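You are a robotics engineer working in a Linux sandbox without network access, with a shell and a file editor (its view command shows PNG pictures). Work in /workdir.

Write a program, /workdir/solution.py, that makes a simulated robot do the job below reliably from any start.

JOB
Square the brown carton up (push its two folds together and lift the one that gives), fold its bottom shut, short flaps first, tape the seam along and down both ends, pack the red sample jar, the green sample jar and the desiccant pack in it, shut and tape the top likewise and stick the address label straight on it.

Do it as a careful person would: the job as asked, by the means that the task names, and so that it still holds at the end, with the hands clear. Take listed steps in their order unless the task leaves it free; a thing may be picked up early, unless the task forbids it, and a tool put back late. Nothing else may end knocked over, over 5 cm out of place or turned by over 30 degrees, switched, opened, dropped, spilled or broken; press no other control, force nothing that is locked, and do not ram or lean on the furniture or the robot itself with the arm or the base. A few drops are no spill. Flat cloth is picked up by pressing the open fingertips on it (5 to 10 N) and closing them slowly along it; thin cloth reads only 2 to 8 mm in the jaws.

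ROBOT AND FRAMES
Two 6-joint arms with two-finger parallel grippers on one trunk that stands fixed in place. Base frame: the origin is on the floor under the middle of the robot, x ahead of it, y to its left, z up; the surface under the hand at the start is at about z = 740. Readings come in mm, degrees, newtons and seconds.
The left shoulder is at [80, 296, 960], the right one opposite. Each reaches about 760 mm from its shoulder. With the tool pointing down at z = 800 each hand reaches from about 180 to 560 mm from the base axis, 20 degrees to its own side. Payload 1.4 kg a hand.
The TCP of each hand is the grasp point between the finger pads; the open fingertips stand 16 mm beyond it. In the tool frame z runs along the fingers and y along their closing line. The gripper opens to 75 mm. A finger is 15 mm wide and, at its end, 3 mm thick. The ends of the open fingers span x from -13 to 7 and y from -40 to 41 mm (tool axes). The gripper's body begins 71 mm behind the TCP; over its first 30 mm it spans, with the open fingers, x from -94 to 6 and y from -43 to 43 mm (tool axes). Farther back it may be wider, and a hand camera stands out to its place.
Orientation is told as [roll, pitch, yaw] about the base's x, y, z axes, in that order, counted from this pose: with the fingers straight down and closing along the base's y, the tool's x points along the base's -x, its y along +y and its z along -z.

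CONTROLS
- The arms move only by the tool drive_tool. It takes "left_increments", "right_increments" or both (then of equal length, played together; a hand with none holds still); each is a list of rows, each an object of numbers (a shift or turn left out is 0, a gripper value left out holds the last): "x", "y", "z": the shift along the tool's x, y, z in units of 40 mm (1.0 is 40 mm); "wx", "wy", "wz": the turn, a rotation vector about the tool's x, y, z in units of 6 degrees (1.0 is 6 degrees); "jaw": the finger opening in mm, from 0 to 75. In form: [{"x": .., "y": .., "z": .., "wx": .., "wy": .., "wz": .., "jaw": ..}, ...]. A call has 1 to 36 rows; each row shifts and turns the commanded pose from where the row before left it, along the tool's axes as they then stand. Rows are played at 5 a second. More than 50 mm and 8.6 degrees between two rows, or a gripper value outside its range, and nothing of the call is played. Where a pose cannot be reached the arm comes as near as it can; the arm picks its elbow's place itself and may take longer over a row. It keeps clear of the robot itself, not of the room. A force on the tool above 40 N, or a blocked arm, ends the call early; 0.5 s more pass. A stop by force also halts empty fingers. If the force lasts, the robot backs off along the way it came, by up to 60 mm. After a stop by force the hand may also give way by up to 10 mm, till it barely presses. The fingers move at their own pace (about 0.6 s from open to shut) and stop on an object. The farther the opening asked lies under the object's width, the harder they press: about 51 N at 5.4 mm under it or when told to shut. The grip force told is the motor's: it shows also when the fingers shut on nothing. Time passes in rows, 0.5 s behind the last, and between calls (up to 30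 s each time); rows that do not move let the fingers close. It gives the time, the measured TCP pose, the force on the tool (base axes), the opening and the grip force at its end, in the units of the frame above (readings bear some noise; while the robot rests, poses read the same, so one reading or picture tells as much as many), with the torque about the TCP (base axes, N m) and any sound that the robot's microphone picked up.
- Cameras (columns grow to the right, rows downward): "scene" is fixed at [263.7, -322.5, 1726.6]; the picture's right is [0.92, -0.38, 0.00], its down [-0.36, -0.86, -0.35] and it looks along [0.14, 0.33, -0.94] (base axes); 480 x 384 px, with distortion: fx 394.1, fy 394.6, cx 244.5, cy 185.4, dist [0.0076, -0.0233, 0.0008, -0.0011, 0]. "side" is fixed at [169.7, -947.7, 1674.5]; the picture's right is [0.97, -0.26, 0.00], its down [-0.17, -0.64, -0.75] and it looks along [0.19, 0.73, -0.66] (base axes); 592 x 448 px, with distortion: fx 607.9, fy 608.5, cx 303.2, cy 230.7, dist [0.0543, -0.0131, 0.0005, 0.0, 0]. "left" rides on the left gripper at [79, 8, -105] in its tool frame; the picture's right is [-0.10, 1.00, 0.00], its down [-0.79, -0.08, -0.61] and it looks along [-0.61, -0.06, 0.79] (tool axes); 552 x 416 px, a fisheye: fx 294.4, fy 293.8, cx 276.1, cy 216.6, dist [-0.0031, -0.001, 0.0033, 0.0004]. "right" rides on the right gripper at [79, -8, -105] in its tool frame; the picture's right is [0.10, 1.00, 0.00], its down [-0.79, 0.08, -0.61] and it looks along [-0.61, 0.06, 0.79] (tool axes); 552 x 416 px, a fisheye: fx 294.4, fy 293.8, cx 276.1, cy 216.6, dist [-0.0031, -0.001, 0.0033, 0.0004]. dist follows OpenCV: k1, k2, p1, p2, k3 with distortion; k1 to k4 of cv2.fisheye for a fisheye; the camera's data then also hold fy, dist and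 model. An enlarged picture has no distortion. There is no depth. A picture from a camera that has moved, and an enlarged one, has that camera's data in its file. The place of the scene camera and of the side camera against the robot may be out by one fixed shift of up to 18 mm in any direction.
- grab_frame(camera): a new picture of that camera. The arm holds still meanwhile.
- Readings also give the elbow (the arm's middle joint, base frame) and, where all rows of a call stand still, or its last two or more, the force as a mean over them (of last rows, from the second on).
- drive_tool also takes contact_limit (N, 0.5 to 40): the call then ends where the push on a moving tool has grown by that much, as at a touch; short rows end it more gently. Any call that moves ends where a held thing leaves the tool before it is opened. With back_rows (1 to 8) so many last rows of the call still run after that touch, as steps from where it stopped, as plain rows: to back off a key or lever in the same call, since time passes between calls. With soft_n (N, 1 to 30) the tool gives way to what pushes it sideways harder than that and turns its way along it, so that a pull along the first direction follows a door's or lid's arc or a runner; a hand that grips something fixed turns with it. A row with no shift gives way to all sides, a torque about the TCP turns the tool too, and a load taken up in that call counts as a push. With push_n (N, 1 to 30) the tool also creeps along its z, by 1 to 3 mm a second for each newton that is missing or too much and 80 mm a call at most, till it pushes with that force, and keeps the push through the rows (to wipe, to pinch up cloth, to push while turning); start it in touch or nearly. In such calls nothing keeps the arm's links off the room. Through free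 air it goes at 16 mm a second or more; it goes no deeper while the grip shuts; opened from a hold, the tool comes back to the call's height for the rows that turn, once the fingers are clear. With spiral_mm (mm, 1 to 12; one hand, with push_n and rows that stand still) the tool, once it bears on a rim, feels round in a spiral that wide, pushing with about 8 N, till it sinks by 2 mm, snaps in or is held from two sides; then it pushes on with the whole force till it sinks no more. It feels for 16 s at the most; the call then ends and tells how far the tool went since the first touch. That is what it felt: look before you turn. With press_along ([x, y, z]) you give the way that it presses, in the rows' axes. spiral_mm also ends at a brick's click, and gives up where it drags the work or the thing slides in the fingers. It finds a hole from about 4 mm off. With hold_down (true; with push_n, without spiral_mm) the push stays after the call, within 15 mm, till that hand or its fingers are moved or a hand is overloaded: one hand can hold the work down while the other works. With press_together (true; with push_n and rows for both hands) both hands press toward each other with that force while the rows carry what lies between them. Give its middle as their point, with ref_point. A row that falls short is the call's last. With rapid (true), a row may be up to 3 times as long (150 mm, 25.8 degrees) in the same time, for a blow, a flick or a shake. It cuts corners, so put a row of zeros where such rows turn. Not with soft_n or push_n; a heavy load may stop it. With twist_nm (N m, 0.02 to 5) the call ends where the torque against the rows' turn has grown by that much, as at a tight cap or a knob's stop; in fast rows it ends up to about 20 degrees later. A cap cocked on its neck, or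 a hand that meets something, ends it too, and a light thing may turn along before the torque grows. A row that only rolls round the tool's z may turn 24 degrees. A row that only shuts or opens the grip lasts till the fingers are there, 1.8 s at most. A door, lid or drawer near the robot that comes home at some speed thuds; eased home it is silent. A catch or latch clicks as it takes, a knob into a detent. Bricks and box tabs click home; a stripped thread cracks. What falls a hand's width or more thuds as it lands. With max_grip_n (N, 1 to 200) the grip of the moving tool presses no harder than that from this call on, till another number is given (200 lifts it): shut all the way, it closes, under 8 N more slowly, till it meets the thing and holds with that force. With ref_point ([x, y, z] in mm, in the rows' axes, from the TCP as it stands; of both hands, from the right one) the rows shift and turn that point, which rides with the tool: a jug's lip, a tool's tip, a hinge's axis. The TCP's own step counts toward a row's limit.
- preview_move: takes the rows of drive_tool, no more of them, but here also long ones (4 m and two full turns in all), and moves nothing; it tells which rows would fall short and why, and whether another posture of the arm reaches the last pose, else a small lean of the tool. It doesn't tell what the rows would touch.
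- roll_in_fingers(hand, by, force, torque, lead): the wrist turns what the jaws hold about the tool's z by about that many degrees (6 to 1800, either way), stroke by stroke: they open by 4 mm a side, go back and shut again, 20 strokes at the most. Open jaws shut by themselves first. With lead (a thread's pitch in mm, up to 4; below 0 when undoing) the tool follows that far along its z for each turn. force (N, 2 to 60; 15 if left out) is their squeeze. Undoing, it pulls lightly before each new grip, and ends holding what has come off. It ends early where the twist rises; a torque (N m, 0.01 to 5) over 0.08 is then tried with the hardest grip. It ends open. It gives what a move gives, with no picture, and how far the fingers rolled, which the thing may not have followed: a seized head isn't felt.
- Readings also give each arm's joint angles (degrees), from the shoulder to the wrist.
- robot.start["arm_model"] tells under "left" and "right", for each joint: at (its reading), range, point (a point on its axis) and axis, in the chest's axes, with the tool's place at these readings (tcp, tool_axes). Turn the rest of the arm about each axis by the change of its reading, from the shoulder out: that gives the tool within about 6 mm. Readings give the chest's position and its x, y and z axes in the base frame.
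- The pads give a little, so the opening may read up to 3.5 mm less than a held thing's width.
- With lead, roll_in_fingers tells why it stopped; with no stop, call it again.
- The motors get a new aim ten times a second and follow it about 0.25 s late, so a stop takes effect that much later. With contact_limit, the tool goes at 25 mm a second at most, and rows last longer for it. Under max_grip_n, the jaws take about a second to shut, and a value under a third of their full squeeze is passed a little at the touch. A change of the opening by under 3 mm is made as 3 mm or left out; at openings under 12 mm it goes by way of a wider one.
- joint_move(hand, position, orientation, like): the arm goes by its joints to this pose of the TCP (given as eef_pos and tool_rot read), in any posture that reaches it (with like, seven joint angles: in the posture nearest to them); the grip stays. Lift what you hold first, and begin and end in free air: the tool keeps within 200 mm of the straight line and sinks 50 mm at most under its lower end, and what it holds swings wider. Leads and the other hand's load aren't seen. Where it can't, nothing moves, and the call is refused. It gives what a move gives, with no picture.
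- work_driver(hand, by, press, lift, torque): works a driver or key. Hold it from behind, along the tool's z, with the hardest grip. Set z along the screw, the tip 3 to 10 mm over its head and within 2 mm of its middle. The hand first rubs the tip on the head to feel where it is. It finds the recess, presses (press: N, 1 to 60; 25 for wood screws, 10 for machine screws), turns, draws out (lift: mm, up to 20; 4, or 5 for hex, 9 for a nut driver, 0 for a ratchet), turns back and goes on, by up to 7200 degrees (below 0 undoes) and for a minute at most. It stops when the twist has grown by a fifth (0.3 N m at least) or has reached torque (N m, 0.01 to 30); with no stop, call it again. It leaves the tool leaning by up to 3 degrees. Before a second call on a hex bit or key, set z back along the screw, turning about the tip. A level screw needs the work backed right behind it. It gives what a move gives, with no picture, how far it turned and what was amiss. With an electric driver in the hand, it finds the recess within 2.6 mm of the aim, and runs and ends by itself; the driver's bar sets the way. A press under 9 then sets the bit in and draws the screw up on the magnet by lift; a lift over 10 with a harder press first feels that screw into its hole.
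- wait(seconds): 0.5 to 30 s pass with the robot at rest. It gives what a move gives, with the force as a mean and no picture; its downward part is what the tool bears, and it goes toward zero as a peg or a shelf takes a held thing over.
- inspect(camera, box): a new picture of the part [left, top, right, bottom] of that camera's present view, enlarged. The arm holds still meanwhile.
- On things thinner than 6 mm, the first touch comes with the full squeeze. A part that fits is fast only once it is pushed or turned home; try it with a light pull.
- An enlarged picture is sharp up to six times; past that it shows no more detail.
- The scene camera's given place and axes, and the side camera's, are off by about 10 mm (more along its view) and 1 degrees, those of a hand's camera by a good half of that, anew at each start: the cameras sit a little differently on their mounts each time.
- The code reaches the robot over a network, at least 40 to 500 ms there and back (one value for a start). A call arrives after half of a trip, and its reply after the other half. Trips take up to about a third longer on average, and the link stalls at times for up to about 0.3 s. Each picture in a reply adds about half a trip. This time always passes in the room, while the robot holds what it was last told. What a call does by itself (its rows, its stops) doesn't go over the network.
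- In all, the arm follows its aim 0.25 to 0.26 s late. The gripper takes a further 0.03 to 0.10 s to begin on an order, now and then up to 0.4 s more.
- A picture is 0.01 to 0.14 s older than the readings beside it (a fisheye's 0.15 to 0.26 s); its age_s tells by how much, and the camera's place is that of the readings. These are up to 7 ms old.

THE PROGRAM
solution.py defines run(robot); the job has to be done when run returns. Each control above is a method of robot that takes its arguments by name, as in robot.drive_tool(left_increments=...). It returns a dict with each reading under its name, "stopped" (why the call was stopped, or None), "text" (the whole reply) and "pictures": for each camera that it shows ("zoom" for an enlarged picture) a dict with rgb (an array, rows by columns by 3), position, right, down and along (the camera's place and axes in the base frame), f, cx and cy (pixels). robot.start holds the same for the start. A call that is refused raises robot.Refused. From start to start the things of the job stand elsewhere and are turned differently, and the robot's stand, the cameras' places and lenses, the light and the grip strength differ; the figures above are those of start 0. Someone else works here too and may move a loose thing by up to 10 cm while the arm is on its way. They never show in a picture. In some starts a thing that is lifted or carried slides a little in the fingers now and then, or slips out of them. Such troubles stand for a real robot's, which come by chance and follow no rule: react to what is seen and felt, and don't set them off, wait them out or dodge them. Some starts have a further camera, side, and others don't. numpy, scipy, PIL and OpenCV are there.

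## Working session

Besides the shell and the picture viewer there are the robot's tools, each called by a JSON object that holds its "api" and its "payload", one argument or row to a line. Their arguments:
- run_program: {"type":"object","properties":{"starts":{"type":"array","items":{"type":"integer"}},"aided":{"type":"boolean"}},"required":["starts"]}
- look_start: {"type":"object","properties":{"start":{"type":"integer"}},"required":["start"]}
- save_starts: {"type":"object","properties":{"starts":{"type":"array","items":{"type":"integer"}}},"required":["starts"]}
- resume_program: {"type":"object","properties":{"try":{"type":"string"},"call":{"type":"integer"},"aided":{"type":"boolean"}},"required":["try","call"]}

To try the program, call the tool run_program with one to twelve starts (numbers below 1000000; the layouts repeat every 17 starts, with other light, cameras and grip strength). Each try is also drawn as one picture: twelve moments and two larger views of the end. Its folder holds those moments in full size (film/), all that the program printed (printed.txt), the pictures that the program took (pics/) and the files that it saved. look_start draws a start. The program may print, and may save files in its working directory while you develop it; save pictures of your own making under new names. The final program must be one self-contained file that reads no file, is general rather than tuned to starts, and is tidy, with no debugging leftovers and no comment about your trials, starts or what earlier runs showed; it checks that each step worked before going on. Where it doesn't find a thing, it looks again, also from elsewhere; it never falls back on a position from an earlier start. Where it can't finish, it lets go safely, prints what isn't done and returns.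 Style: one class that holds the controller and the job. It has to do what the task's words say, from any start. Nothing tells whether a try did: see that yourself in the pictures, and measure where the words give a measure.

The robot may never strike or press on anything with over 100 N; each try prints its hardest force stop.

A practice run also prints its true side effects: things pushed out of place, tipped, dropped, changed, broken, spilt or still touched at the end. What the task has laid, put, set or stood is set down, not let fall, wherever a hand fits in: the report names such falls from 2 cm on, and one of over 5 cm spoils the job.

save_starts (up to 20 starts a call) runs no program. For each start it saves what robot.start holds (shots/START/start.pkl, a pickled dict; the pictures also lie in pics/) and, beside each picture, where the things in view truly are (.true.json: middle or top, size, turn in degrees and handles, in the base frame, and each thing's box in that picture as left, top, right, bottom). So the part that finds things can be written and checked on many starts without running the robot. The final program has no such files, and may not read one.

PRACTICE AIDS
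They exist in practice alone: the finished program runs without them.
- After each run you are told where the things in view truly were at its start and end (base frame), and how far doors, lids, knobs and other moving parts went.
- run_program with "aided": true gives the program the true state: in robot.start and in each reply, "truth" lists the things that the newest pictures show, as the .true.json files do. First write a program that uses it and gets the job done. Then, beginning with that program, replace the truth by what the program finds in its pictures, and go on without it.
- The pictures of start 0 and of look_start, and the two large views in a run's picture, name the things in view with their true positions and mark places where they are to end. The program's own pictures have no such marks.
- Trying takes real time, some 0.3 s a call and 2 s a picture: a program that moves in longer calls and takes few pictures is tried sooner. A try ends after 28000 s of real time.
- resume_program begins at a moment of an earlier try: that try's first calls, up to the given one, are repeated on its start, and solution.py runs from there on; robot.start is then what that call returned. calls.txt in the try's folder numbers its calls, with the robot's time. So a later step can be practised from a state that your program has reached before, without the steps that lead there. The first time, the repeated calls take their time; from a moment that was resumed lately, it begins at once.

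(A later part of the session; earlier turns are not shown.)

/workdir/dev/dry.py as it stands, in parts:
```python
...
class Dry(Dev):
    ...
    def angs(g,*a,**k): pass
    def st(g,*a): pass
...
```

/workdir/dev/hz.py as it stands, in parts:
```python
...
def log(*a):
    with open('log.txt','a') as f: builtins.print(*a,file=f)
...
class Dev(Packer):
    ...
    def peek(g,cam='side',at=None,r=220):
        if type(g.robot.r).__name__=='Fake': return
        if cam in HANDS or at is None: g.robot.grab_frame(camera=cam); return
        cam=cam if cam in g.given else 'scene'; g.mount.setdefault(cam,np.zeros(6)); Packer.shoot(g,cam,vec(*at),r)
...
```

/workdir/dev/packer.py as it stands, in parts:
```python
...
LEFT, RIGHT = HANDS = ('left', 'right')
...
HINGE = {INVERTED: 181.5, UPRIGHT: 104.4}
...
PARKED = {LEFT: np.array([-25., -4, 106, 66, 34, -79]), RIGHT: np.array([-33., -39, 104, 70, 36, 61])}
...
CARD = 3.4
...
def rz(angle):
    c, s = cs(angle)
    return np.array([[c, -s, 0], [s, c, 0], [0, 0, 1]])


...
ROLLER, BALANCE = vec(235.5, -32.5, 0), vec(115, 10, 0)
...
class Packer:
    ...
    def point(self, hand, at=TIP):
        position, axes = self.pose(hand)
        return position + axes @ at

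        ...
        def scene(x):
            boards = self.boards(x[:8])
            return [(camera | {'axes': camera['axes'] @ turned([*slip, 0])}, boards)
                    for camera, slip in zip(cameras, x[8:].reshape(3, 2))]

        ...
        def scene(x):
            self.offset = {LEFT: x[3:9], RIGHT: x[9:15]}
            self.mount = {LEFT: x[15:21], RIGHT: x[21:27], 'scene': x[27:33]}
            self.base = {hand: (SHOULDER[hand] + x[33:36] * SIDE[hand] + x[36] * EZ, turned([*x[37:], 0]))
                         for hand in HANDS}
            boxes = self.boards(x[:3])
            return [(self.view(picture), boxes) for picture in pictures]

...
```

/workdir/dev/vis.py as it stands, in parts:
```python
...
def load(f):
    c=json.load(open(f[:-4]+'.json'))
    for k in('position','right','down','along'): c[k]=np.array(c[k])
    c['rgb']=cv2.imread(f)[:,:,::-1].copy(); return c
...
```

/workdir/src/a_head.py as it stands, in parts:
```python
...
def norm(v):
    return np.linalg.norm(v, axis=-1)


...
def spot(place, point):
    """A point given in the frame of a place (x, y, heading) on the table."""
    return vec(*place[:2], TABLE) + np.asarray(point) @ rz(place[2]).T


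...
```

```bash
cd /workdir; cat dev/hz.py dev/dry.py dev/fake.py dev/lab.py dev/go.sh dev/ed.py dev/build.sh; cat solution.py
```

```text
"practice harness around packer.Packer: logs, saved states, truth"
import pickle, builtins, copy, sys, traceback, time, os, warnings
import numpy as np
from packer import *
warnings.simplefilter('ignore'); np.set_printoptions(precision=1,suppress=True,linewidth=220)
def log(*a):
    with open('log.txt','a') as f: builtins.print(*a,file=f)
class Link:
    def __init__(s,robot): s.r=robot; s.start=robot.start; s.Refused=robot.Refused; s.n=0; s.truth={}; s.seen=[]; s.absorb(robot.start); s.t=0
    def absorb(s,r):
        if r.get('truth'): s.seen=[t['name'] for t in r['truth']]; s.truth.update({t['name'].replace('brown carton ','').replace('brown ',''):t|{'n':s.n} for t in r['truth']})
    def __getattr__(s,k):
        def f(**a):
            r=getattr(s.r,k)(**a); s.n+=1; s.absorb(r); s.t=r.get('time_s',s.t); x=r.get('text','')
            if 'out of reach' in x: log(f'#{s.n} SHORT',x[x.find('out of reach')-11:][:170].split('\n')[0])
            if r.get('stopped'): log(f'#{s.n} STOP',r['stopped'][:150])
            for w in('sound','heard','microphone'):
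                if w in x.lower(): log(f'#{s.n} SOUND',[l for l in x.split('\n') if w in l.lower()][0][:120]); break
            return r
        return f
class Dev(Packer):
    def __init__(g,robot): super().__init__(Link(robot)); g.shots=[]
    def mark(g,name):
        d={k:v for k,v in g.__dict__.items() if k not in('robot','shots','clouds')}; d['reading']={k:v for k,v in g.reading.items() if k!='pictures'}
        pickle.dump((d,g.robot.n,g.robot.truth),open(f'at_{name}.pkl','wb')); log(f'== {name} call {g.robot.n} t={g.robot.t}')
    def resume(g,run,name):
        d,g.robot.n,g.robot.truth=pickle.load(open(f'/workdir/runs/{run}/at_{name}.pkl','rb')); g.__dict__.update(d)
        if hasattr(g.robot.r,'adopt'): g.robot.r.adopt(g)
    def shoot(g,*a,**k):
        p=super().shoot(*a,**k); g.shots.append((g.robot.n,{k:v for k,v in p.items() if k not in('light','warm','hues','evidence')},copy.deepcopy(g.robot.truth))); return p
    def T(g,n): return g.robot.truth.get(n)
    def mine(g,x):
        "a true place in the program's frame"
        true,pl=g.gauge; return moved(pl,*((vec(*x[:2],TABLE)-spot(true,(0,0,0)))@rz(true[2]))[:2],x[2]-true[2])
    def calibrate(g):
        super().calibrate(); t=g.T('carton')
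        if t: g.gauge=moved((*t['centre'][:2],t['yaw']),80,0,90),g.carton[:3].copy(); log('gauge',g.gauge[1]-g.gauge[0])
    def angs(g,tag='',fresh=True):
        if not g.robot.truth: return
        if fresh: g.robot.grab_frame(camera='scene')
        o=[''.join(w[0] for w in n.split())+'='+str(round(t['now'])) for n,t in sorted(g.robot.truth.items()) if 'now' in t and t['n']>=g.robot.n-2*(not fresh) and n not in('back wall','left wall') and (abs(t['now'])>3.5)]
        a,b,c=g.T('left wall'),g.T('right wall'),g.T('carton'); m=''
        if a and b and hasattr(g,'gauge'): m=(vec(*a['centre'])+b['centre'])/2; m=f"{g.mine((*m[:2],c['yaw']))} z={m[2]:.0f} tilt={c['tilt']}"+'?'*(min(a['n'],b['n'],c['n'])<g.robot.n-2)
        log(f'#{g.robot.n}',tag,*o,m)
    def locate(g,*a,**k):
        try: super().locate(*a,**k)
        finally: g.angs(f'seen {g.carton.round().astype(int)} |',False)
    def peek(g,cam='side',at=None,r=220):
        if type(g.robot.r).__name__=='Fake': return
        if cam in HANDS or at is None: g.robot.grab_frame(camera=cam); return
        cam=cam if cam in g.given else 'scene'; g.mount.setdefault(cam,np.zeros(6)); Packer.shoot(g,cam,vec(*at),r)
    def st(g,h,tag=''):
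        p,R=g.pose(h); t=g.target[h]; log(f"#{g.robot.n} {tag} {h[0]} tip={g.point(h)} e={p-t[0]} er={rotvec(R@t[1].T)} F={vec(*g.reading[h+'_ft_force'])} w={g.width(h)}")
    def steps(g,*names):
        try:
            for n in names:
                if callable(n): n(g); g.mark(n.__name__)
                else: getattr(g,n.split(':')[0].rstrip('2'))(*n.split(':')[1:]); g.mark(n.replace(':','_'))
        except Exception as e: log('FAILED',repr(e),[f'{f.name}:{f.lineno}' for f in traceback.extract_tb(e.__traceback__)[1:]],'\n  ',traceback.extract_tb(e.__traceback__)[-1 if type(e)!=RuntimeError else max(-2,-len(traceback.extract_tb(e.__traceback__)))].line); g.mark('failed')
        pickle.dump(g.shots,open('shots.pkl','wb'))
"python3 dry.py STARTS : runs solution.py on the kinematic stand-in, believing what is expected"
import sys,os,glob,json,importlib; sys.path[:0]=['/workdir/dev','/workdir']; os.makedirs('/tmp/dry',exist_ok=True); os.chdir('/tmp/dry')
import hz,packer
from hz import *
from fake import Fake
def layout(s):
    l={}
    for f in glob.glob(f'/workdir/shots/{s}/**/*.true.json',recursive=True):
        d=json.load(open(f)); l.update({t['name']:t for t in(d if isinstance(d,list) else d['things'])})
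    P=lambda n,d=0:vec(*l[n]['centre'][:2],wrap(l[n]['yaw']+d)); a,b=(vec(*l['brown carton '+n]['centre']) for n in('left wall','back wall')) if 'brown carton' not in l else (0,0)
    flat=moved(P('brown carton'),80,0,90) if 'brown carton' in l else moved((*a[:2],np.degrees(np.arctan2(*(a-b)[1::-1]))-90),0,-115)
    G=pickle.load(open('/workdir/dev/guns.pkl','rb'))
    return flat,dict(label=P('address label',90),red=P('red sample jar'),green=P('green sample jar'),pack=P('desiccant pack'),gun=G.get(s,vec(flat[0]-65,flat[1]-369,10)))
class Dry(Dev):
    S=0
    def calibrate(g):
        g.park(); g.carton=np.r_[layout(g.S)[0],2,0,0,0,0]; g.note_placard(g.carton)
    def survey(g):
        for n,p in layout(g.S)[1].items(): g.note(n,p)
        g.surveyed()
    def shoot(g,n,*a): return {'name':n}
    def view(g,p): return p
    def find(g,name,camera,near=None): return g.place[name]
    def locate(g,*a,**k): g.park(); g.rival=None; g.expect()
    def glance(g,*a): pass
    def angs(g,*a,**k): pass
    def st(g,*a): pass
    def mark(g,name):
        if name in('failed','tape2','label') or os.environ.get('V'): hz.log(f'== {name} call {g.robot.n} t={g.robot.t} cpu={time.process_time()-g.t0:.0f}')
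    def miss(g,h): return 0
    def width(g,h): return g.fakew
    def pinch_card(g,h): g.grip(h,0)
    def carry(g,*a): g.fakew=48; hz.log(' carry',*a[:5]); super().carry(*a)
    def take_gun(g,gr): g.fakew=22; super().take_gun(gr)
    def shift_gun(g,p): hz.log(' gun',g.place['gun'],p); super().shift_gun(p)
    def probe(g): pass
    def play(g,paths,jaw=None):
        worst={}
        N=len(next(iter(paths.values()))); names=[n for n in g.things if n!='carton']
        if sys._getframe(1).f_code.co_name=='move':
            for i in range(0,N,2):
                B={h:g.body(h,q=(paths[h][i] if h in paths else g.command[h])-yielding(h,g.command[h],g.target[h][2])[1]) for h in HANDS}
                for k,v in [('apart',g.apart(B[LEFT],B[RIGHT]))]+[(h[0]+':'+n,v) for h in paths for n,v in zip(['self']+names,g.gaps(B[h],[g.things[n] for n in names])[1:])]: worst[k]=min(worst.get(k,99),round(v))
            f=sys._getframe(2); worst={k:v for k,v in worst.items() if v<4 and not(f.f_code.co_name in('carry','take_gun','lay_gun') and k[2:] in(f.f_locals.get('name','gun'),))}
            if worst: hz.log('  tight',f.f_code.co_name,f.f_lineno,worst)
        super().play(paths,jaw)
    def drag(g,p): hz.log(' drag',g.carton[:3],p); super().drag(p)
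    def grip(g,h,w,**k): super().grip(h,w,**k)
if __name__=='__main__':
    hz.Dev=Dry; hz.log=lambda *a:print(*a); import solution
    for s in(range(17) if sys.argv[1]=='all' else map(int,sys.argv[1].split(','))):
        print('-- start',s,flush=True); Dry.S=s; Dry.t0=time.process_time(); solution.run(Fake(pickle.load(open(f'/workdir/shots/{s}/start.pkl','rb'))))
"kinematic stand-in for the robot: no pictures, things stay where the program believes them"
from packer import *
class Fake:
    class Refused(Exception): pass
    def __init__(s,start):
        s.start=dict(start); s.q={h:np.delete(vec(*start[h+'_joint angles']),2) for h in HANDS}; s.w={h:75. for h in HANDS}; s.t=0; s.path=[]
    def adopt(s,g): s.q=dict(g.command); s.w=dict(g.jaw)
    def reply(s):
        r={'stopped':None,'text':'','time_s':round(s.t)}
        for h in HANDS: r[h+'_joint angles']=np.insert(s.q[h],2,0).tolist(); r[h+'_grip_width']=s.w[h]; r[h+'_ft_force']=[0,0,0]
        return r
    def drive_tool(s,**a):
        n=0
        for h in HANDS:
            p,R=forward(h,s.q[h])[:2]
            for row in a.get(h+'_increments',[]):
                d=vec(*[row.get(k,0) for k in'xyz'])*40; w=vec(*[row.get('w'+k,0) for k in'xyz'])*6
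                assert norm(d)<=50 and norm(w)<=8.6,('row too long',d,w)
                p=p+R@d; R=R@turned(w); s.w[h]=row.get('jaw',s.w[h]); n=len(a[h+'_increments'])
            s.q[h]=inverse(h,p,R)[0]
        s.t+=.2*n+.7; return s.reply()
    def joint_move(s,**a): return s.reply()
    def grab_frame(s,**a): return s.reply()
    def wait(s,**a): return s.reply()
import sys; sys.path.insert(0,'/workdir/dev')
from dry import *
import hz; hz.log=print
def mk(s=0):
    Dry.S=s; Dry.t0=0; g=Dry(Fake(pickle.load(open(f'/workdir/shots/{s}/start.pkl','rb')))); g.calibrate(); g.survey(); return g
def mg(g,h,W): return ' '.join(f'{g.solve(h,w)[1]:3.0f}' for w in W)
def lim(g,h,w):
    q,m=g.solve(h,w); return f'{m:.0f}:{q.round().astype(int)}'
#!/bin/bash
# go.sh [n last pictures] [cols] [scale] [run glob]: log and montage of the last run
cd /workdir; rm -f /tmp/m.png; d=$(ls -d runs/${4:-*} | tail -1); echo $d; sed 's/array//g; s/  */ /g' $d/log.txt | cut -c1-${W:-210} | tail -${L:-60}
[ "${1:-0}" -gt 0 ] && python3 dev/mont.py /tmp/m.png ${2:-4} ${3:-0.7} $(ls $d/pics/*.png | grep -v "${X:-zzz}" | tail -$1); true
import os; os.chdir('/workdir')
def sub(f,a,b,n=1):
    s=open(f).read(); assert s.count(a)>=1,(f,a); open(f,'w').write(s.replace(a,b) if n==0 else s.replace(a,b,n))
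def between(f,a,b,new):
    s=open(f).read(); i=s.index(a); j=s.index(b,i) if b else len(s); open(f,'w').write(s[:i]+new+s[j:])
A,B,C,D,E,F='src/a_head.py','src/b_arm.py','src/c_see.py','src/d_erect.py','src/e_close.py','src/f_fill.py'
#!/bin/bash
cd /workdir; cat src/[a-z]_*.py > dev/packer.py
import sys; sys.path.insert(0,'/workdir/dev')
from hz import *
def run(robot):
    g=Dev(robot)
    g.steps('calibrate','survey','square_up','stand_up','fold_short','fold_long','tape','turn_over','pack:red','pack:green','pack:pack','fold_short2','fold_long2','tape2')
```

View /workdir/start0/pics/000_side.png

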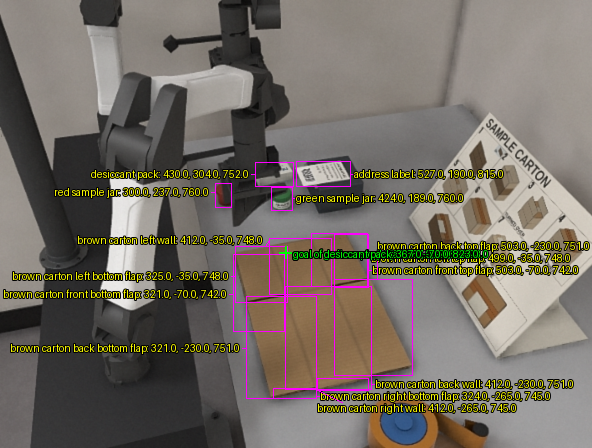

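```bash
cd /workdir; python3 - <<'E'
import json,glob
d=json.load(open(glob.glob('shots/0/**/*scene.true.json',recursive=True)[0]))
for t in (d if isinstance(d,list) else d['things']): print({k:v for k,v in t.items() if k not in('box',)})
E
grep -n "gun" dev/job.py | head -20; cat dev/mont.py
```

```text
{'name': 'brown carton', 'centre': [412.0, -70.0, 742.0], 'size': [230.0, 101.0, 4.0], 'yaw': -90.0, 'tilt': 0, 'foot_top_z': [740.0, 743.0]}
{'name': 'red sample jar', 'centre': [300.0, 237.0, 760.0], 'size': [50.0, 50.0, 40.0], 'yaw': 121.0, 'tilt': 0, 'foot_top_z': [740.0, 780.0]}
{'name': 'brown carton inside', 'top': [367.0, -70.0, 823.0], 'size': [218.0, 148.0], 'yaw': -90.0}
{'name': 'green sample jar', 'centre': [424.0, 189.0, 760.0], 'size': [50.0, 50.0, 40.0], 'yaw': -6.0, 'tilt': 0, 'foot_top_z': [740.0, 780.0]}
{'name': 'desiccant pack', 'centre': [430.0, 304.0, 752.0], 'size': [90.0, 48.0, 24.0], 'yaw': -174.0, 'tilt': 0, 'foot_top_z': [740.0, 764.0]}
{'name': 'address label', 'centre': [527.0, 190.0, 815.0], 'size': [76.0, 114.0, 0.0], 'yaw': -90.0, 'tilt': 0, 'foot_top_z': [814.0, 816.0]}
{'name': 'brown carton left bottom flap', 'centre': [325.0, -35.0, 748.0], 'handles': [[292.0, -61.0, 749.0]], 'moves': 'turns', 'axis': [0.0, -1.0, 0.03], 'pivot': [365.0, -35.0, 748.0], 'now': 0.0, 'shut_open': [90.0, 0.0]}
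{'name': 'brown carton front bottom flap', 'centre': [321.0, -70.0, 742.0], 'handles': [[288.0, -33.0, 742.0]], 'moves': 'turns', 'axis': [0.0, 1.0, 0.0], 'pivot': [361.0, -70.0, 742.0], 'now': 0.0, 'shut_open': [90.0, 0.0]}
{'name': 'brown carton left wall', 'centre': [412.0, -35.0, 748.0], 'moves': 'turns', 'axis': [-1.0, 0.0, 0.0], 'pivot': [412.0, -115.0, 749.0], 'now': 2.0, 'shut_open': [90.0, 0.0]}
{'name': 'brown carton back bottom flap', 'centre': [321.0, -230.0, 751.0], 'handles': [[288.0, -267.0, 751.0]], 'moves': 'turns', 'axis': [0.0, -1.0, 0.0], 'pivot': [361.0, -230.0, 751.0], 'now': 0.0, 'shut_open': [90.0, 0.0]}
{'name': 'brown carton right bottom flap', 'centre': [324.0, -265.0, 745.0], 'handles': [[292.0, -239.0, 744.0]], 'moves': 'turns', 'axis': [0.0, 1.0, -0.03], 'pivot': [365.0, -265.0, 745.0], 'now': -0.0, 'shut_open': [90.0, 0.0]}
{'name': 'brown carton back wall', 'centre': [412.0, -230.0, 751.0], 'moves': 'turns', 'axis': [-1.0, 0.0, 0.0], 'pivot': [412.0, -345.0, 749.0], 'now': 178.0, 'shut_open': [90.0, 0.0]}
{'name': 'brown carton left top flap', 'centre': [499.0, -35.0, 748.0], 'handles': [[532.0, -35.0, 748.0]], 'moves': 'turns', 'axis': [0.0, 1.0, -0.03], 'pivot': [459.0, -35.0, 748.0], 'now': 0.0, 'shut_open': [90.0, 0.0]}
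{'name': 'brown carton front top flap', 'centre': [503.0, -70.0, 742.0], 'handles': [[536.0, -70.0, 742.0]], 'moves': 'turns', 'axis': [0.0, -1.0, 0.0], 'pivot': [463.0, -70.0, 742.0], 'now': 0.0, 'shut_open': [90.0, 0.0]}
{'name': 'brown carton right wall', 'centre': [412.0, -265.0, 745.0], 'moves': 'turns', 'axis': [-1.0, 0.0, 0.0], 'pivot': [412.0, -185.0, 743.0], 'now': 2.0, 'shut_open': [90.0, 0.0]}
{'name': 'brown carton back top flap', 'centre': [503.0, -230.0, 751.0], 'handles': [[536.0, -230.0, 751.0]], 'moves': 'turns', 'axis': [0.0, 1.0, 0.0], 'pivot': [463.0, -230.0, 751.0], 'now': 0.0, 'shut_open': [90.0, 0.0]}
11:        O.setdefault('gun',(A(460,-490,769),Rz(10),A(170,70,30)))
119:    def gun(g):
120:        t=T(g,'blue tape gun')
121:        if t and 'handles' in t and type(g.robot).__name__!='Fake': g.mem['gunat']=(A(*t['handles'][0][:2],769),t['yaw'])
122:        else: log('gun not seen',t)
123:        return g.mem.get('gunat',(A(347,-519,769),10))
124:    def setgun(g,p,a): g.mem['obst']['gun']=(p+Rz(a)@A(95,15,0),Rz(a),A(158,66,30))
130:        p,a=g.gun(); g.setgun(p,a); g.grab(p,Rz(a)@GG); c=p+Rz(a)@A(129.5,26.5,0)
132:        g.move(right=[pose(a,10,4.3),pose(a1,10,4.3),pose(a1,0,0)],step=8,turn=4); g.drop(); g.mem['gunat']=(c-Rz(a1)@A(129.5,26.5,0),a1); g.pic('right'); log(g.gun()); g.setgun(*g.gun())
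138:        p,a=g.gun(); g.mem['gun']=(p,a); g.grab(p+Rz(a)@GX,Rz(a)@GR)
139:        g.move(right=g.gp(p+Rz(a)@ROLLER+A(0,0,90),Rz(a)),step=12); del g.mem['obst']['gun']
141:        g.mem['load']['right']=(np.array(L)-GX)@GR; g.pic('side'); log(T(g,'blue tape gun'))
import sys,cv2,numpy as np
def mont(files,out,cols=3,scale=1.0,labels=None):
    ims=[cv2.imread(f) if isinstance(f,str) else f for f in files]
    h=max(i.shape[0] for i in ims);w=max(i.shape[1] for i in ims)
    rows=(len(ims)+cols-1)//cols
    M=np.zeros((rows*h,cols*w,3),np.uint8)
    for k,i in enumerate(ims):
        r,c=divmod(k,cols);M[r*h:r*h+i.shape[0],c*w:c*w+i.shape[1]]=i
        t=labels[k] if labels else (files[k][-28:] if isinstance(files[k],str) else str(k))
        cv2.putText(M,t,(c*w+3,r*h+14),0,0.5,(0,255,255),1)
    if scale!=1: M=cv2.resize(M,None,fx=scale,fy=scale,interpolation=cv2.INTER_AREA if scale<1 else cv2.INTER_CUBIC)
    cv2.imwrite(out,M)
if __name__=='__main__':
    mont(sys.argv[4:],sys.argv[1],int(sys.argv[2]),float(sys.argv[3]))
```

```bash
cd /workdir; cat >> dev/hz.py <<'E'
    def probe(g,tag=''):
        if type(g.robot.r).__name__=='Fake': return
        f=sys._getframe(1); g.peek('side',spot(g.carton,(0,0,130)),230); g.angs(f'probe {f.f_code.co_name}:{f.f_lineno}',False)
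        for h in HANDS:
            if norm(g.command[h]-PARKED[h])>1: g.st(h)
        if g.grasp is not None and len(g.load[RIGHT]):
            at=(ROLLER-g.grasp[0])@g.grasp[1]; log('   roller',(g.point(RIGHT,at)-spot(g.carton,(0,0,HINGE[g.stance]+CARD)))@rz(g.carton[2]))
E
bash dev/build.sh; python3 dev/dry.py 0
```

```text
-- start 0
 gun [ 347. -519.   10.] [ 360. -599.   25.]
 drag [ 412. -150.    0.] [ 430. -185.    0.]
  tight fold_long 1242 {'apart': -6}
  tight fold_long 1243 {'apart': -2}
  tight tape 1357 {'apart': 1}
 carry red right 45 [300. 237.  60.] [ 514.  -171.3  -35. ]
 carry green left 40 [424. 189.   0.] [317.1   0.  -30. ]
 carry green right 10 [317.1   0.   60. ] [ 467.3 -138.6  -35. ]
 carry pack left 10 [430. 304.   6.] [ 297.1   20.  -120. ]
 carry pack right 30 [297.1  20.   60. ] [455. -68.  90.]
  tight fold_short 1215 {'apart': 3}
  tight fold_long 1263 {'apart': 2}
  tight fold_long 1265 {'apart': 2}
  tight tape 1357 {'apart': 1}
== tape2 call 235 t=747 cpu=14
```

{"api": "run_program", "payload": {
  "starts": [0,3],
  "aided": true
}}

```text
start 0: the program ran to its end; ended at 410 s after 204 calls; force stops 1, the hardest at 40 N; side effects: none; picture: runs/048_start0/film.png
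truly, at the start (base frame, mm): brown carton middle [412.0, -70.0, 742.0], turned -90.0 degrees; red sample jar middle [300.0, 237.0, 760.0], turned 121.0 degrees; brown carton inside top [367.0, -70.0, 823.0], turned -90.0 degrees; green sample jar middle [424.0, 189.0, 760.0], turned -6.0 degrees; desiccant pack middle [430.0, 304.0, 752.0], turned -174.0 degrees; address label middle [527.0, 190.0, 815.0], turned -90.0 degrees; brown carton left bottom flap middle [325.0, -35.0, 748.0], turned to 0.0 degrees (shut 90.0, open 0.0); brown carton front bottom flap middle [321.0, -70.0, 742.0], turned to 0.0 degrees (shut 90.0, open 0.0); brown carton left wall middle [412.0, -35.0, 748.0], turned to 2.0 degrees (shut 90.0, open 0.0); brown carton back bottom flap middle [321.0, -230.0, 751.0], turned to 0.0 degrees (shut 90.0, open 0.0); brown carton right bottom flap middle [324.0, -265.0, 745.0], turned to -0.0 degrees (shut 90.0, open 0.0); brown carton back wall middle [412.0, -230.0, 751.0], turned to 178.0 degrees (shut 90.0, open 0.0); brown carton left top flap middle [499.0, -35.0, 748.0], turned to 0.0 degrees (shut 90.0, open 0.0); brown carton front top flap middle [503.0, -70.0, 742.0], turned to 0.0 degrees (shut 90.0, open 0.0); brown carton right wall middle [412.0, -265.0, 745.0], turned to 2.0 degrees (shut 90.0, open 0.0); brown carton back top flap middle [503.0, -230.0, 751.0], turned to 0.0 degrees (shut 90.0, open 0.0)
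truly, at the end (base frame, mm): brown carton middle [455.0, -127.0, 742.0], turned -91.0 degrees; red sample jar middle [300.0, 237.0, 760.0], turned 121.0 degrees; brown carton inside top [411.0, -126.0, 823.0], turned -91.0 degrees; green sample jar middle [424.0, 189.0, 760.0], turned -6.0 degrees; desiccant pack middle [430.0, 304.0, 752.0], turned -174.0 degrees; address label middle [527.0, 190.0, 815.0], turned -90.0 degrees; brown carton right wall middle [451.0, -322.0, 745.0], turned to 2.0 degrees (shut 90.0, open 0.0); brown carton left wall middle [456.0, -92.0, 748.0], turned to 2.0 degrees (shut 90.0, open 0.0); brown carton right bottom flap middle [364.0, -320.0, 745.0], turned to 0.0 degrees (shut 90.0, open 0.0); brown carton left bottom flap middle [369.0, -90.0, 748.0], turned to 0.2 degrees (shut 90.0, open 0.0); brown carton back wall middle [452.0, -287.0, 751.0], turned to 178.0 degrees (shut 90.0, open 0.0); brown carton back bottom flap middle [361.0, -285.0, 751.0], turned to 0.4 degrees (shut 90.0, open 0.0); brown carton right top flap middle [539.0, -324.0, 744.0], turned to -0.1 degrees (shut 90.0, open 0.0); brown carton front bottom flap middle [364.0, -125.0, 742.0], turned to 0.1 degrees (shut 90.0, open 0.0); brown carton left top flap middle [543.0, -94.0, 748.0], turned to 0.3 degrees (shut 90.0, open 0.0); brown carton back top flap middle [543.0, -289.0, 751.0], turned to 0.4 degrees (shut 90.0, open 0.0)
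truly, parts that move: brown carton left bottom flap turns from 90 (shut) to 0 (open) degrees: 0 at the start, 0 to 0.3 on the way, 0.2 at the end; brown carton front bottom flap turns from 90 (shut) to 0 (open) degrees: 0 at the start, 0 to 0.1 on the way, 0.1 at the end; brown carton left wall turns from 90 (shut) to 0 (open) degrees: 2 at the start, 2 to 2 on the way, 2 at the end; brown carton back bottom flap turns from 90 (shut) to 0 (open) degrees: 0 at the start, 0 to 0.6 on the way, 0.4 at the end; brown carton right bottom flap turns from 90 (shut) to 0 (open) degrees: -0 at the start, -0.2 to -0 on the way, 0 at the end; brown carton back wall turns from 90 (shut) to 0 (open) degrees: 178 at the start, 178 to 178 on the way, 178 at the end; brown carton left top flap turns from 90 (shut) to 0 (open) degrees: 0 at the start, 0 to 0.3 on the way, 0.3 at the end; brown carton front top flap turns from 90 (shut) to 0 (open) degrees: 0 at the start, -0.1 to 0.1 on the way, 0 at the end

start 3: the program ran to its end; ended at 357 s after 163 calls; force stops 1, the hardest at 40 N; side effects: none; picture: runs/048_start3/film.png
truly, at the start (base frame, mm): brown carton middle [468.0, -147.0, 742.0], turned -131.0 degrees; red sample jar middle [260.0, 90.0, 760.0], turned 144.0 degrees; brown carton inside top [435.0, -118.0, 823.0], turned -131.0 degrees; green sample jar middle [371.0, 293.0, 760.0], turned -78.0 degrees; desiccant pack middle [374.0, 79.0, 752.0], turned 29.0 degrees; address label middle [514.0, 126.0, 815.0], turned -112.0 degrees; brown carton back bottom flap middle [295.0, -209.0, 751.0], turned to 0.0 degrees (shut 90.0, open 0.0); brown carton back wall middle [364.0, -268.0, 751.0], turned to 178.0 degrees (shut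 90.0, open 0.0); brown carton right bottom flap middle [275.0, -238.0, 745.0], turned to -0.0 degrees (shut 90.0, open 0.0); brown carton front bottom flap middle [399.0, -88.0, 742.0], turned to 0.0 degrees (shut 90.0, open 0.0); brown carton left bottom flap middle [425.0, -63.0, 748.0], turned to 0.0 degrees (shut 90.0, open 0.0); brown carton left wall middle [491.0, -120.0, 748.0], turned to 2.0 degrees (shut 90.0, open 0.0); brown carton back top flap middle [434.0, -328.0, 751.0], turned to 0.0 degrees (shut 90.0, open 0.0); brown carton front top flap middle [538.0, -206.0, 742.0], turned to 0.0 degrees (shut 90.0, open 0.0); brown carton left top flap middle [558.0, -177.0, 748.0], turned to 0.0 degrees (shut 90.0, open 0.0); blue tape gun middle [423.0, -504.0, 769.0], turned 0.0 degrees
truly, at the end (base frame, mm): brown carton middle [447.0, -190.0, 742.0], turned -90.0 degrees; red sample jar middle [260.0, 90.0, 760.0], turned 144.0 degrees; brown carton inside top [403.0, -189.0, 823.0], turned -90.0 degrees; green sample jar middle [371.0, 293.0, 760.0], turned -78.0 degrees; desiccant pack middle [356.0, 160.0, 752.0], turned 59.0 degrees; address label middle [514.0, 126.0, 815.0], turned -112.0 degrees; brown carton right wall middle [446.0, -385.0, 745.0], turned to 2.0 degrees (shut 90.0, open 0.0); brown carton left wall middle [448.0, -155.0, 748.0], turned to 2.0 degrees (shut 90.0, open 0.0); brown carton right bottom flap middle [359.0, -384.0, 745.0], turned to -0.0 degrees (shut 90.0, open 0.0); brown carton left bottom flap middle [360.0, -154.0, 748.0], turned to 0.1 degrees (shut 90.0, open 0.0); brown carton back wall middle [447.0, -350.0, 751.0], turned to 178.0 degrees (shut 90.0, open 0.0); brown carton back bottom flap middle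 [355.0, -349.0, 751.0], turned to 0.4 degrees (shut 90.0, open 0.0); blue tape gun middle [432.0, -627.0, 769.0], turned 11.0 degrees; brown carton front bottom flap middle [356.0, -189.0, 742.0], turned to 0.2 degrees (shut 90.0, open 0.0); brown carton left top flap middle [535.0, -155.0, 748.0], turned to 0.3 degrees (shut 90.0, open 0.0); brown carton back top flap middle [538.0, -350.0, 751.0], turned to 0.4 degrees (shut 90.0, open 0.0)
truly, parts that move: brown carton back bottom flap turns from 90 (shut) to 0 (open) degrees: 0 at the start, 0 to 0.4 on the way, 0.4 at the end; brown carton back wall turns from 90 (shut) to 0 (open) degrees: 178 at the start, 178 to 178 on the way, 178 at the end; brown carton right bottom flap turns from 90 (shut) to 0 (open) degrees: -0 at the start, -0.1 to -0 on the way, -0 at the end; brown carton front bottom flap turns from 90 (shut) to 0 (open) degrees: 0 at the start, 0 to 0.2 on the way, 0.2 at the end; brown carton left bottom flap turns from 90 (shut) to 0 (open) degrees: 0 at the start, 0 to 0.4 on the way, 0.1 at the end; brown carton left wall turns from 90 (shut) to 0 (open) degrees: 2 at the start, 2 to 2 on the way, 2 at the end; brown carton back top flap turns from 90 (shut) to 0 (open) degrees: 0 at the start, 0 to 0.4 on the way, 0.4 at the end; brown carton front top flap turns from 90 (shut) to 0 (open) degrees: 0 at the start, 0 to 0.1 on the way, 0 at the end
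```

```bash
cd /workdir; for s in 0 3; do bash dev/go.sh 0 4 0.7 048_start$s; done; tail -5 runs/048_start0/calls.txt | cut -c1-300
```

```text
runs/048_start0
gauge [-7.4 -3.4 -0.4]
== calibrate call 38 t=74.8
== survey call 41 t=81.5
#45 seen [ 405 -153 0 1 -5 0 32 3] | [ 404.6 -153.4 -90.4] z=746 tilt=0?
#68 seen [ 446 -212 -2 2 8 7 44 1] | [ 445.7 -212.7 -92.4] z=746 tilt=0?
#83 seen [ 446 -192 -3 2 4 2 45 1] | [ 446.4 -192.7 -93.4] z=746 tilt=0?
#94 seen [ 444 -216 1 1 -14 6 50 2] | [ 445.7 -215.7 -89.4] z=746 tilt=0?
#109 seen [ 445 -185 0 2 12 8 45 0] | [ 446.9 -185.7 -90.4] z=747 tilt=0?
#120 seen [ 447 -216 -2 1 9 7 45 1] | [ 447.2 -216.8 -92.4] z=746 tilt=0?
#135 seen [ 449 -195 -3 1 7 8 45 1] | [ 449.8 -195.8 -93.4] z=747 tilt=0?
#146 seen [ 446 -215 -1 1 1 4 45 2] | [ 446.2 -215.7 -90.4] z=746 tilt=0?
#161 seen [ 449 -190 -2 1 2 3 45 1] | [ 448.4 -190.8 -91.4] z=746 tilt=0?
#172 seen [ 446 -216 0 1 1 3 0 -34] | [ 445.7 -216.7 -90.4] z=746 tilt=0?
#187 seen [ 446 -192 -1 1 8 9 1 -39] | [ 446.9 -192.2 -91.4] z=747 tilt=0?
#198 seen [ 446 -215 -1 1 1 3 1 -39] | [ 445.2 -215.2 -91.4] z=746 tilt=0?
#204 STOP stopped in row 4 (left hand): the force on the tool passed its limit at 40 N (the readings are from after the stop); the commanded pose is now the mea
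FAILED RuntimeError('stopped in row 4 (left hand): the force on the tool passed its limit at 40 N (the readings are from after the stop); the commanded pose is now the measured one') ['square_up:1119', 'open_tu
 self.drive(**arguments)
== failed call 204 t=409.8
runs/048_start3
gauge [ 1. -4.6 0.2]
== calibrate call 38 t=79.8
== survey call 41 t=87.1
#45 seen [ 416 -212 -41 2 3 4 3 2] | [ 417. -212.1 -130.8] z=746 tilt=0?
#68 seen [ 442 -271 -2 1 6 5 2 -38] | [ 395. -227.7 -91.8] z=746 tilt=0?
#94 seen [ 443 -252 -2 1 4 5 2 -38] | [ 445.1 -251. -91.8] z=746 tilt=0?
#105 seen [ 447 -276 0 1 9 5 2 -38] | [ 445.1 -263. -89.8] z=746 tilt=0?
#120 seen [ 448 -258 0 1 9 5 2 -38] | [ 449.6 -256.5 -89.8] z=746 tilt=0?
#131 seen [ 447 -274 -1 1 8 6 2 -38] | [ 449.6 -265. -90.8] z=746 tilt=0?
#146 seen [ 446 -257 -1 1 2 3 1 -38] | [ 447.6 -256. -90.8] z=746 tilt=0?
#157 seen [ 446 -275 0 1 10 5 2 -38] | [ 447.6 -265.5 -89.8] z=746 tilt=0?
#163 STOP stopped in row 4 (left hand): the force on the tool passed its limit at 40 N (the readings are from after the stop); the commanded pose is now the mea
FAILED RuntimeError('stopped in row 4 (left hand): the force on the tool passed its limit at 40 N (the readings are from after the stop); the commanded pose is now the measured one') ['square_up:1119', 'open_tu
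 self.drive(**arguments)
== failed call 163 t=356.6
200 405.1 s drive_tool
201 405.2 s grab_frame
202 405.4 s grab_frame
203 408.2 s drive_tool
204 409.8 s drive_tool
```

```bash
cd /workdir; sed -n '60,100p' runs/048_start0/calls.txt | tr '\n' ';' ; ls runs/048_start0/pics | tail -20 | tr '\n' ' '; ls runs/048_start0; cat runs/048_start0/printed.txt | tail; sed -n 1,40p dev/job.py | cut -c1-260
```

```text
60 120.3 s grab_frame;61 120.5 s grab_frame;62 125.6 s drive_tool;63 127.3 s drive_tool;64 130.8 s drive_tool;65 135.1 s drive_tool;66 135.2 s inspect;67 135.4 s grab_frame;68 135.6 s grab_frame;69 139.4 s drive_tool;70 142.9 s drive_tool;71 143.0 s grab_frame;72 143.2 s grab_frame;73 145.9 s drive_tool;74 147.4 s drive_tool;75 148.9 s drive_tool;76 150.3 s drive_tool;77 152.4 s drive_tool;78 157.6 s drive_tool;79 160.7 s drive_tool;80 163.6 s drive_tool;81 163.8 s inspect;82 164.0 s grab_frame;83 164.2 s grab_frame;84 169.6 s drive_tool;85 173.1 s drive_tool;86 173.2 s grab_frame;87 173.4 s grab_frame;88 177.5 s drive_tool;89 179.4 s drive_tool;90 182.8 s drive_tool;91 187.1 s drive_tool;92 187.3 s inspect;93 187.5 s grab_frame;94 187.7 s grab_frame;95 191.5 s drive_tool;96 195.0 s drive_tool;97 195.1 s grab_frame;98 195.3 s grab_frame;99 198.0 s drive_tool;100 199.5 s drive_tool;221_zoom.json 221_zoom.png 222_left.json 222_left.png 223_right.json 223_right.png 226_left.json 226_left.png 227_right.json 227_right.png 233_zoom.json 233_zoom.png 234_left.json 234_left.png 235_right.json 235_right.png 238_left.json 238_left.png 239_right.json 239_right.png at_calibrate.pkl
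at_failed.pkl
at_survey.pkl
calls.txt
film
film.png
log.txt
pics
printed.txt
shots.pkl
solution.py
from plan import *
I3=np.eye(3)
class Job(Plan):
    def world(g):
        O=g.mem['obst']
        for n,half in(('red sample jar',(25,25,20)),('green sample jar',(25,25,20)),('desiccant pack',(45,24,12))):
            t=T(g,n)
            if t: O[n]=(A(*t['centre']),Rz(t['yaw']),A(*half))
        t=T(g,'address label')
        if t and 'feeder' not in O: C=Rz(t['yaw']+90); O['feeder']=(A(*t['centre'][:2],777)+C@A(15,0,0),C,A(74,60,38))
        O.setdefault('gun',(A(460,-490,769),Rz(10),A(170,70,30)))
    def box(g):
        P={n:T(g,n) for n in('brown carton','back wall','left wall','right wall')}
        return {n:A(*t['centre']) for n,t in P.items() if t}
    def fit(g):
        "truth: centre, axes (x to the left wall, y to the back wall, z to the top)"
        P=g.box(); u=P['left wall']-P['right wall']; v=P['back wall']-P['brown carton']; c=(P['left wall']+P['right wall'])/2
        u/=np.linalg.norm(u); v-=u*(u@v); v/=np.linalg.norm(v); return c,np.c_[u,v,np.cross(u,v)]
    def lying(g):
        t=T(g,'brown carton'); return A(*t['centre'][:2],740),t['yaw']+90
    def lock(g,end=85):
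        o,hd=g.lying(); C=Rz(hd); W=lambda a,b,z:o+C@A(a,b,z)
        def flap(f,r=62,off=4,F=0):
            c,s=cs(f); return tp('left',W(-47-r*c-off*s,115-r*s+off*c,42),aim(hd-80+60*f/90,60,65+20*f/90),C@A(s,-c,0)*F)
        g.move(left=flap(0,off=20))
        for a,b in((0,20),(25,50),(55,end)):
            g.move(left=[flap(f,F=min(5.5,2+f/5)) for f in np.linspace(a,b,5)],step=8); g.pic('scene'); g.st('left'); log(C.T@(tip(g,'left')-W(-47,115,0))); angs(g)
        g.move(left=[flap(a) for a in(end-25,end-45)]+[flap(0,off=25)],step=20)
        g.move(left=(g.cmd['left'][0]+A(0,0,70),None),right=(g.cmd['right'][0]+A(0,-30,70),None),step=12); g.pic('scene'); angs(g)
    def quarter(g,c0,c1,hd,half,lift,F=10,d0=27,d1=114):
        "squeeze at c0, roll a quarter turn about y, set down at c1"
        C=Rz(hd); RL=C@Ry(-20)@Rx(-45)@D0; n=C[:,1]
        def pose(c,f,out,F):
            R=C@Ry(d0+(d1-d0)*f)@Rz(-38)@Rx(90)@D0
            return tp('left',c+n*(half+out),RL,-n*F),tp('right',c-n*(half+out),R,n*F,(2,0,16))
        def go(L,**k): g.move(left=[p[0] for p in L],right=[p[1] for p in L],**k)
        a=pose(c0,0,35,0); g.goto(left=a[0],right=a[1],jaw={'left':0,'right':75})
        go([pose(c0,0,-2,0)],step=6); go([pose(c0,0,0,F)],step=6); g.pic('side'); g.st('left'); g.st('right'); angs(g)
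        up=lambda f:A(*(c0+(c1-c0)*f)[:2],lift)
        go([pose(up(0),0,0,F)],step=15); g.pic('side'); angs(g)
```

View /workdir/runs/048_start0/film.png

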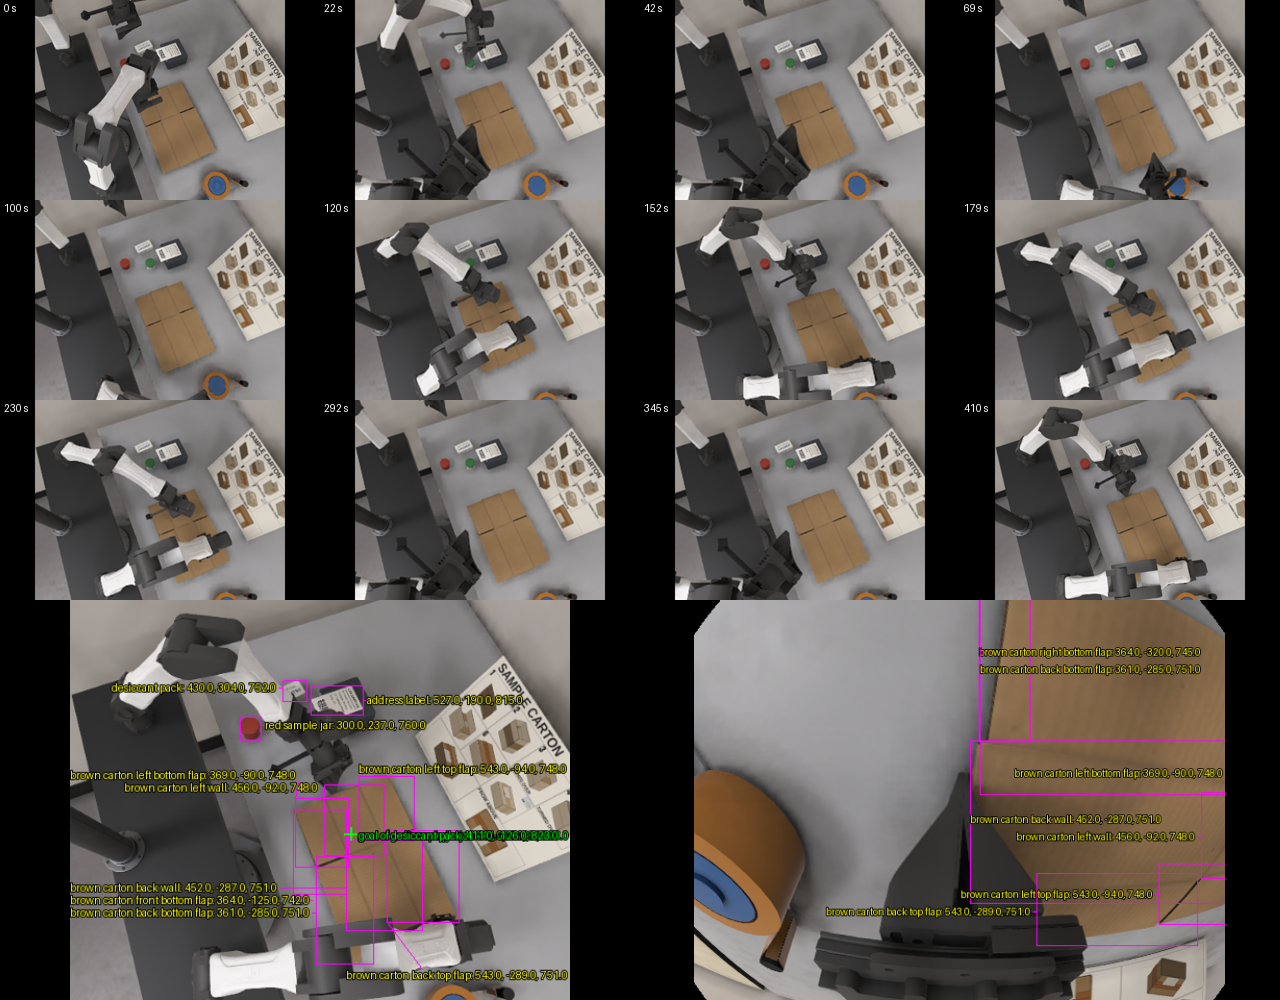

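```bash
cd /workdir; cat runs/021*/solution.py | cut -c1-250 | head -50; cat runs/021*/log.txt | cut -c1-200 | head -30
```

```text
import sys; sys.path.insert(0,'/workdir/dev')
from rig import *
def cs(a): return np.cos(np.radians(a)),np.sin(np.radians(a))
def run(robot):
    g=Rig(robot)
    c=T(g,'brown carton')['centre']; x=c[0]-15; yl=c[1]+115; yr=c[1]-275; yh=c[1]-115
    RL=Ry(-25)@Rx(-35)@D0; RR=D0
    g.move(right=tp('right',[x,yr-20,775],RR),left=tp('left',[x,yl+18,780],RL),jaw=0)
    g.move(right=tp('right',[x,yr-20,732],RR),left=tp('left',[x,yl+18,738],RL),step=6,hold=1)
    zl=tip(g,'left')[2]; zr=tip(g,'right')[2]
    def go(F,P,R,RL=RL,Fz=0,**k):
        g.move(right=tp('right',P,R,[0,F,-Fz]),left=tp('left',[x,yl+3,zl],RL,[0,-F,-3]),**k)
        g.pic('scene'); log(F,tip(g,'left'),g.force('left'),tip(g,'right'),g.force('right')); angs(g)
    go(3,[x,yr-3,zr+2],RR,step=6)
    go(16,[x,yr-3,zr+6],RR,step=10)
    go(18,[x,yr-3,zr+18],RR,step=4)
    RL2=Ry(-30)@Rx(-52)@D0
    for a,F in ((15,15),(30,8),(50,4),(70,3),(90,3),(105,3),(120,3)):
        c_,s_=cs(a); go(F,[x,yh-158*c_-5*s_,zr+150*s_],Rx(min(a/3,35))@D0,RL if a<40 else RL2,Fz=F*.3*s_,step=12)
    g.zoomat('scene',[x,-70,800],250)
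    for a in (100,70,50):
        c_,s_=cs(a); go(0,[x,yh-158*c_-5*s_,zr+150*s_],Rx(25)@D0,RL2,step=12)
    g.move(right=[(g.cmd['right'][0]+A(0,-30,80),None),tp('right',[x,-200,950],Rx(10)@D0)],left=[(g.cmd['left'][0]+A(0,10,30),None),(g.cmd['left'][0]+A(0,80,160),None)])
    g.zoomat('side',[x,-70,800],250); angs(g)
3 [390.5  46.5 745.8] [-1.3  3.3  2.4] [ 399. -347.  739.] [ 0.3 -3.7 -0.8]
#4  rw=2 lw=2 bw=178 lbf=0 rbf=0 fbf=0 bbf=0 ltf=0 rtf=0 ([412.0, -69.0, 742.0], -90.0, 0)
16 [389.6  43.  747.8] [-2.6 15.4  3.6] [ 397.4 -341.7  740.3] [  1.  -14.7  -1.6]
#6  rw=2 lw=2 bw=178 lbf=0 rbf=0 fbf=0 bbf=0 ltf=0 rtf=0 ([411.0, -69.0, 742.0], -90.0, 0)
18 [389.6  42.4 748.2] [-1.4 17.7  3.1] [ 398.4 -340.1  751.7] [  0.7 -16.1  -2. ]
#8  rw=6 lw=6 bw=173 lbf=0 rbf=0 fbf=0 bbf=0 ltf=0 rtf=0 ([412.0, -69.0, 742.0], -90.0, 0)
15 [389.7  43.4 747.6] [-1.5 14.6  4. ] [ 398.7 -337.   772.2] [  1.9 -12.7   0. ]
#10  rw=13 lw=13 bw=166 lbf=0 rbf=0 fbf=0 bbf=0 ltf=0 rtf=0 ([411.0, -69.0, 742.0], -90.0, 0)
8 [390.1  45.2 746.8] [-1.2  6.9  1.6] [ 392.4 -328.2  807. ] [ 4.9 -8.1 -0.8]
#12  rw=27 lw=27 bw=152 lbf=0 rbf=0 fbf=0 bbf=0 ltf=0 rtf=0 btf=0 ([408.0, -69.0, 742.0], -90.0, 0)
4 [390.   48.1 747.4] [-1.4  5.   6. ] [ 393.6 -298.3  849.1] [ 3.2 -5.1  0.6]
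#14  rw=46 lw=46 bw=134 lbf=0 rbf=0 fbf=0 bbf=0 ltf=0 rtf=0 btf=0 ([406.0, -68.0, 744.0], -90.0, 1)
3 [390.   48.3 747.4] [-1.3  3.1  4.8] [ 393.6 -244.5  875.7] [-0.3 -2.4  0.7]
#16  rw=68 lw=68 bw=111 lbf=0 rbf=0 fbf=0 bbf=0 ltf=0 rtf=0 btf=0 ([406.0, -69.0, 744.0], -90.0, 1)
3 [390.   48.3 747.4] [-0.3  3.   6.1] [ 396.5 -189.9  884.4] [ 4.6 -3.6  0.5]
#18  rw=82 lw=82 bw=97 lbf=0 rbf=0 fbf=0 bbf=0 ltf=0 rtf=0 btf=0 ([407.0, -69.0, 758.0], -89.0, 5)
3 [390.   48.3 747.3] [-1.7  3.6  5.8] [ 398.3 -148.   884.7] [ 1.1 -2.3  1.6]
#20  rw=103 lw=103 bw=76 lbf=0 rbf=0 fbf=0 bbf=0 ltf=0 rtf=0 ftf=0 ([407.0, -69.0, 762.0], -90.0, 7)
3 [392.6  51.6 747.1] [0.2 5.  3.9] [ 397.  -122.6  873. ] [-1.7 -7.8  3.7]
#22  rw=123 lw=123 bw=56 lbf=0 rbf=0 fbf=0 bbf=0 ltf=0 rtf=0 btf=0 ([398.0, -79.0, 749.0], -96.0, 3)
0 [393.2  52.  746.8] [0.6 2.8 4.3] [ 391.7 -162.   878.7] [-0.2  0.3 -1.6]
#25  rw=101 lw=101 bw=78 lbf=0 rbf=0 fbf=0 bbf=0 ltf=0 rtf=0 btf=0 ([397.0, -70.0, 742.0], -96.0, 0)
0 [393.1  52.  746.7] [-0.4  4.   6.7] [ 394.7 -243.8  878. ] [ 0.3  1.2 -1.5]
#27  rw=69 lw=69 bw=110 lbf=0 rbf=0 fbf=0 bbf=0 ltf=0 rtf=0 btf=0 ([398.0, -69.0, 742.0], -95.0, 0)
0 [393.1  52.  746.7] [-1.2  4.2  5.9] [ 396.7 -289.8  855.2] [-1.2  0.8  1.2]
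#29  rw=59 lw=59 bw=120 lbf=0 rbf=0 fbf=0 ltf=0 rtf=0 ftf=1 btf=0 ([398.0, -69.0, 742.0], -95.0, 0)
#31  rw=59 lw=59 bw=120 lbf=0 rbf=0 bbf=0 ltf=0 rtf=0 btf=0 ([398.0, -69.0, 742.0], -95.0, 0)
```

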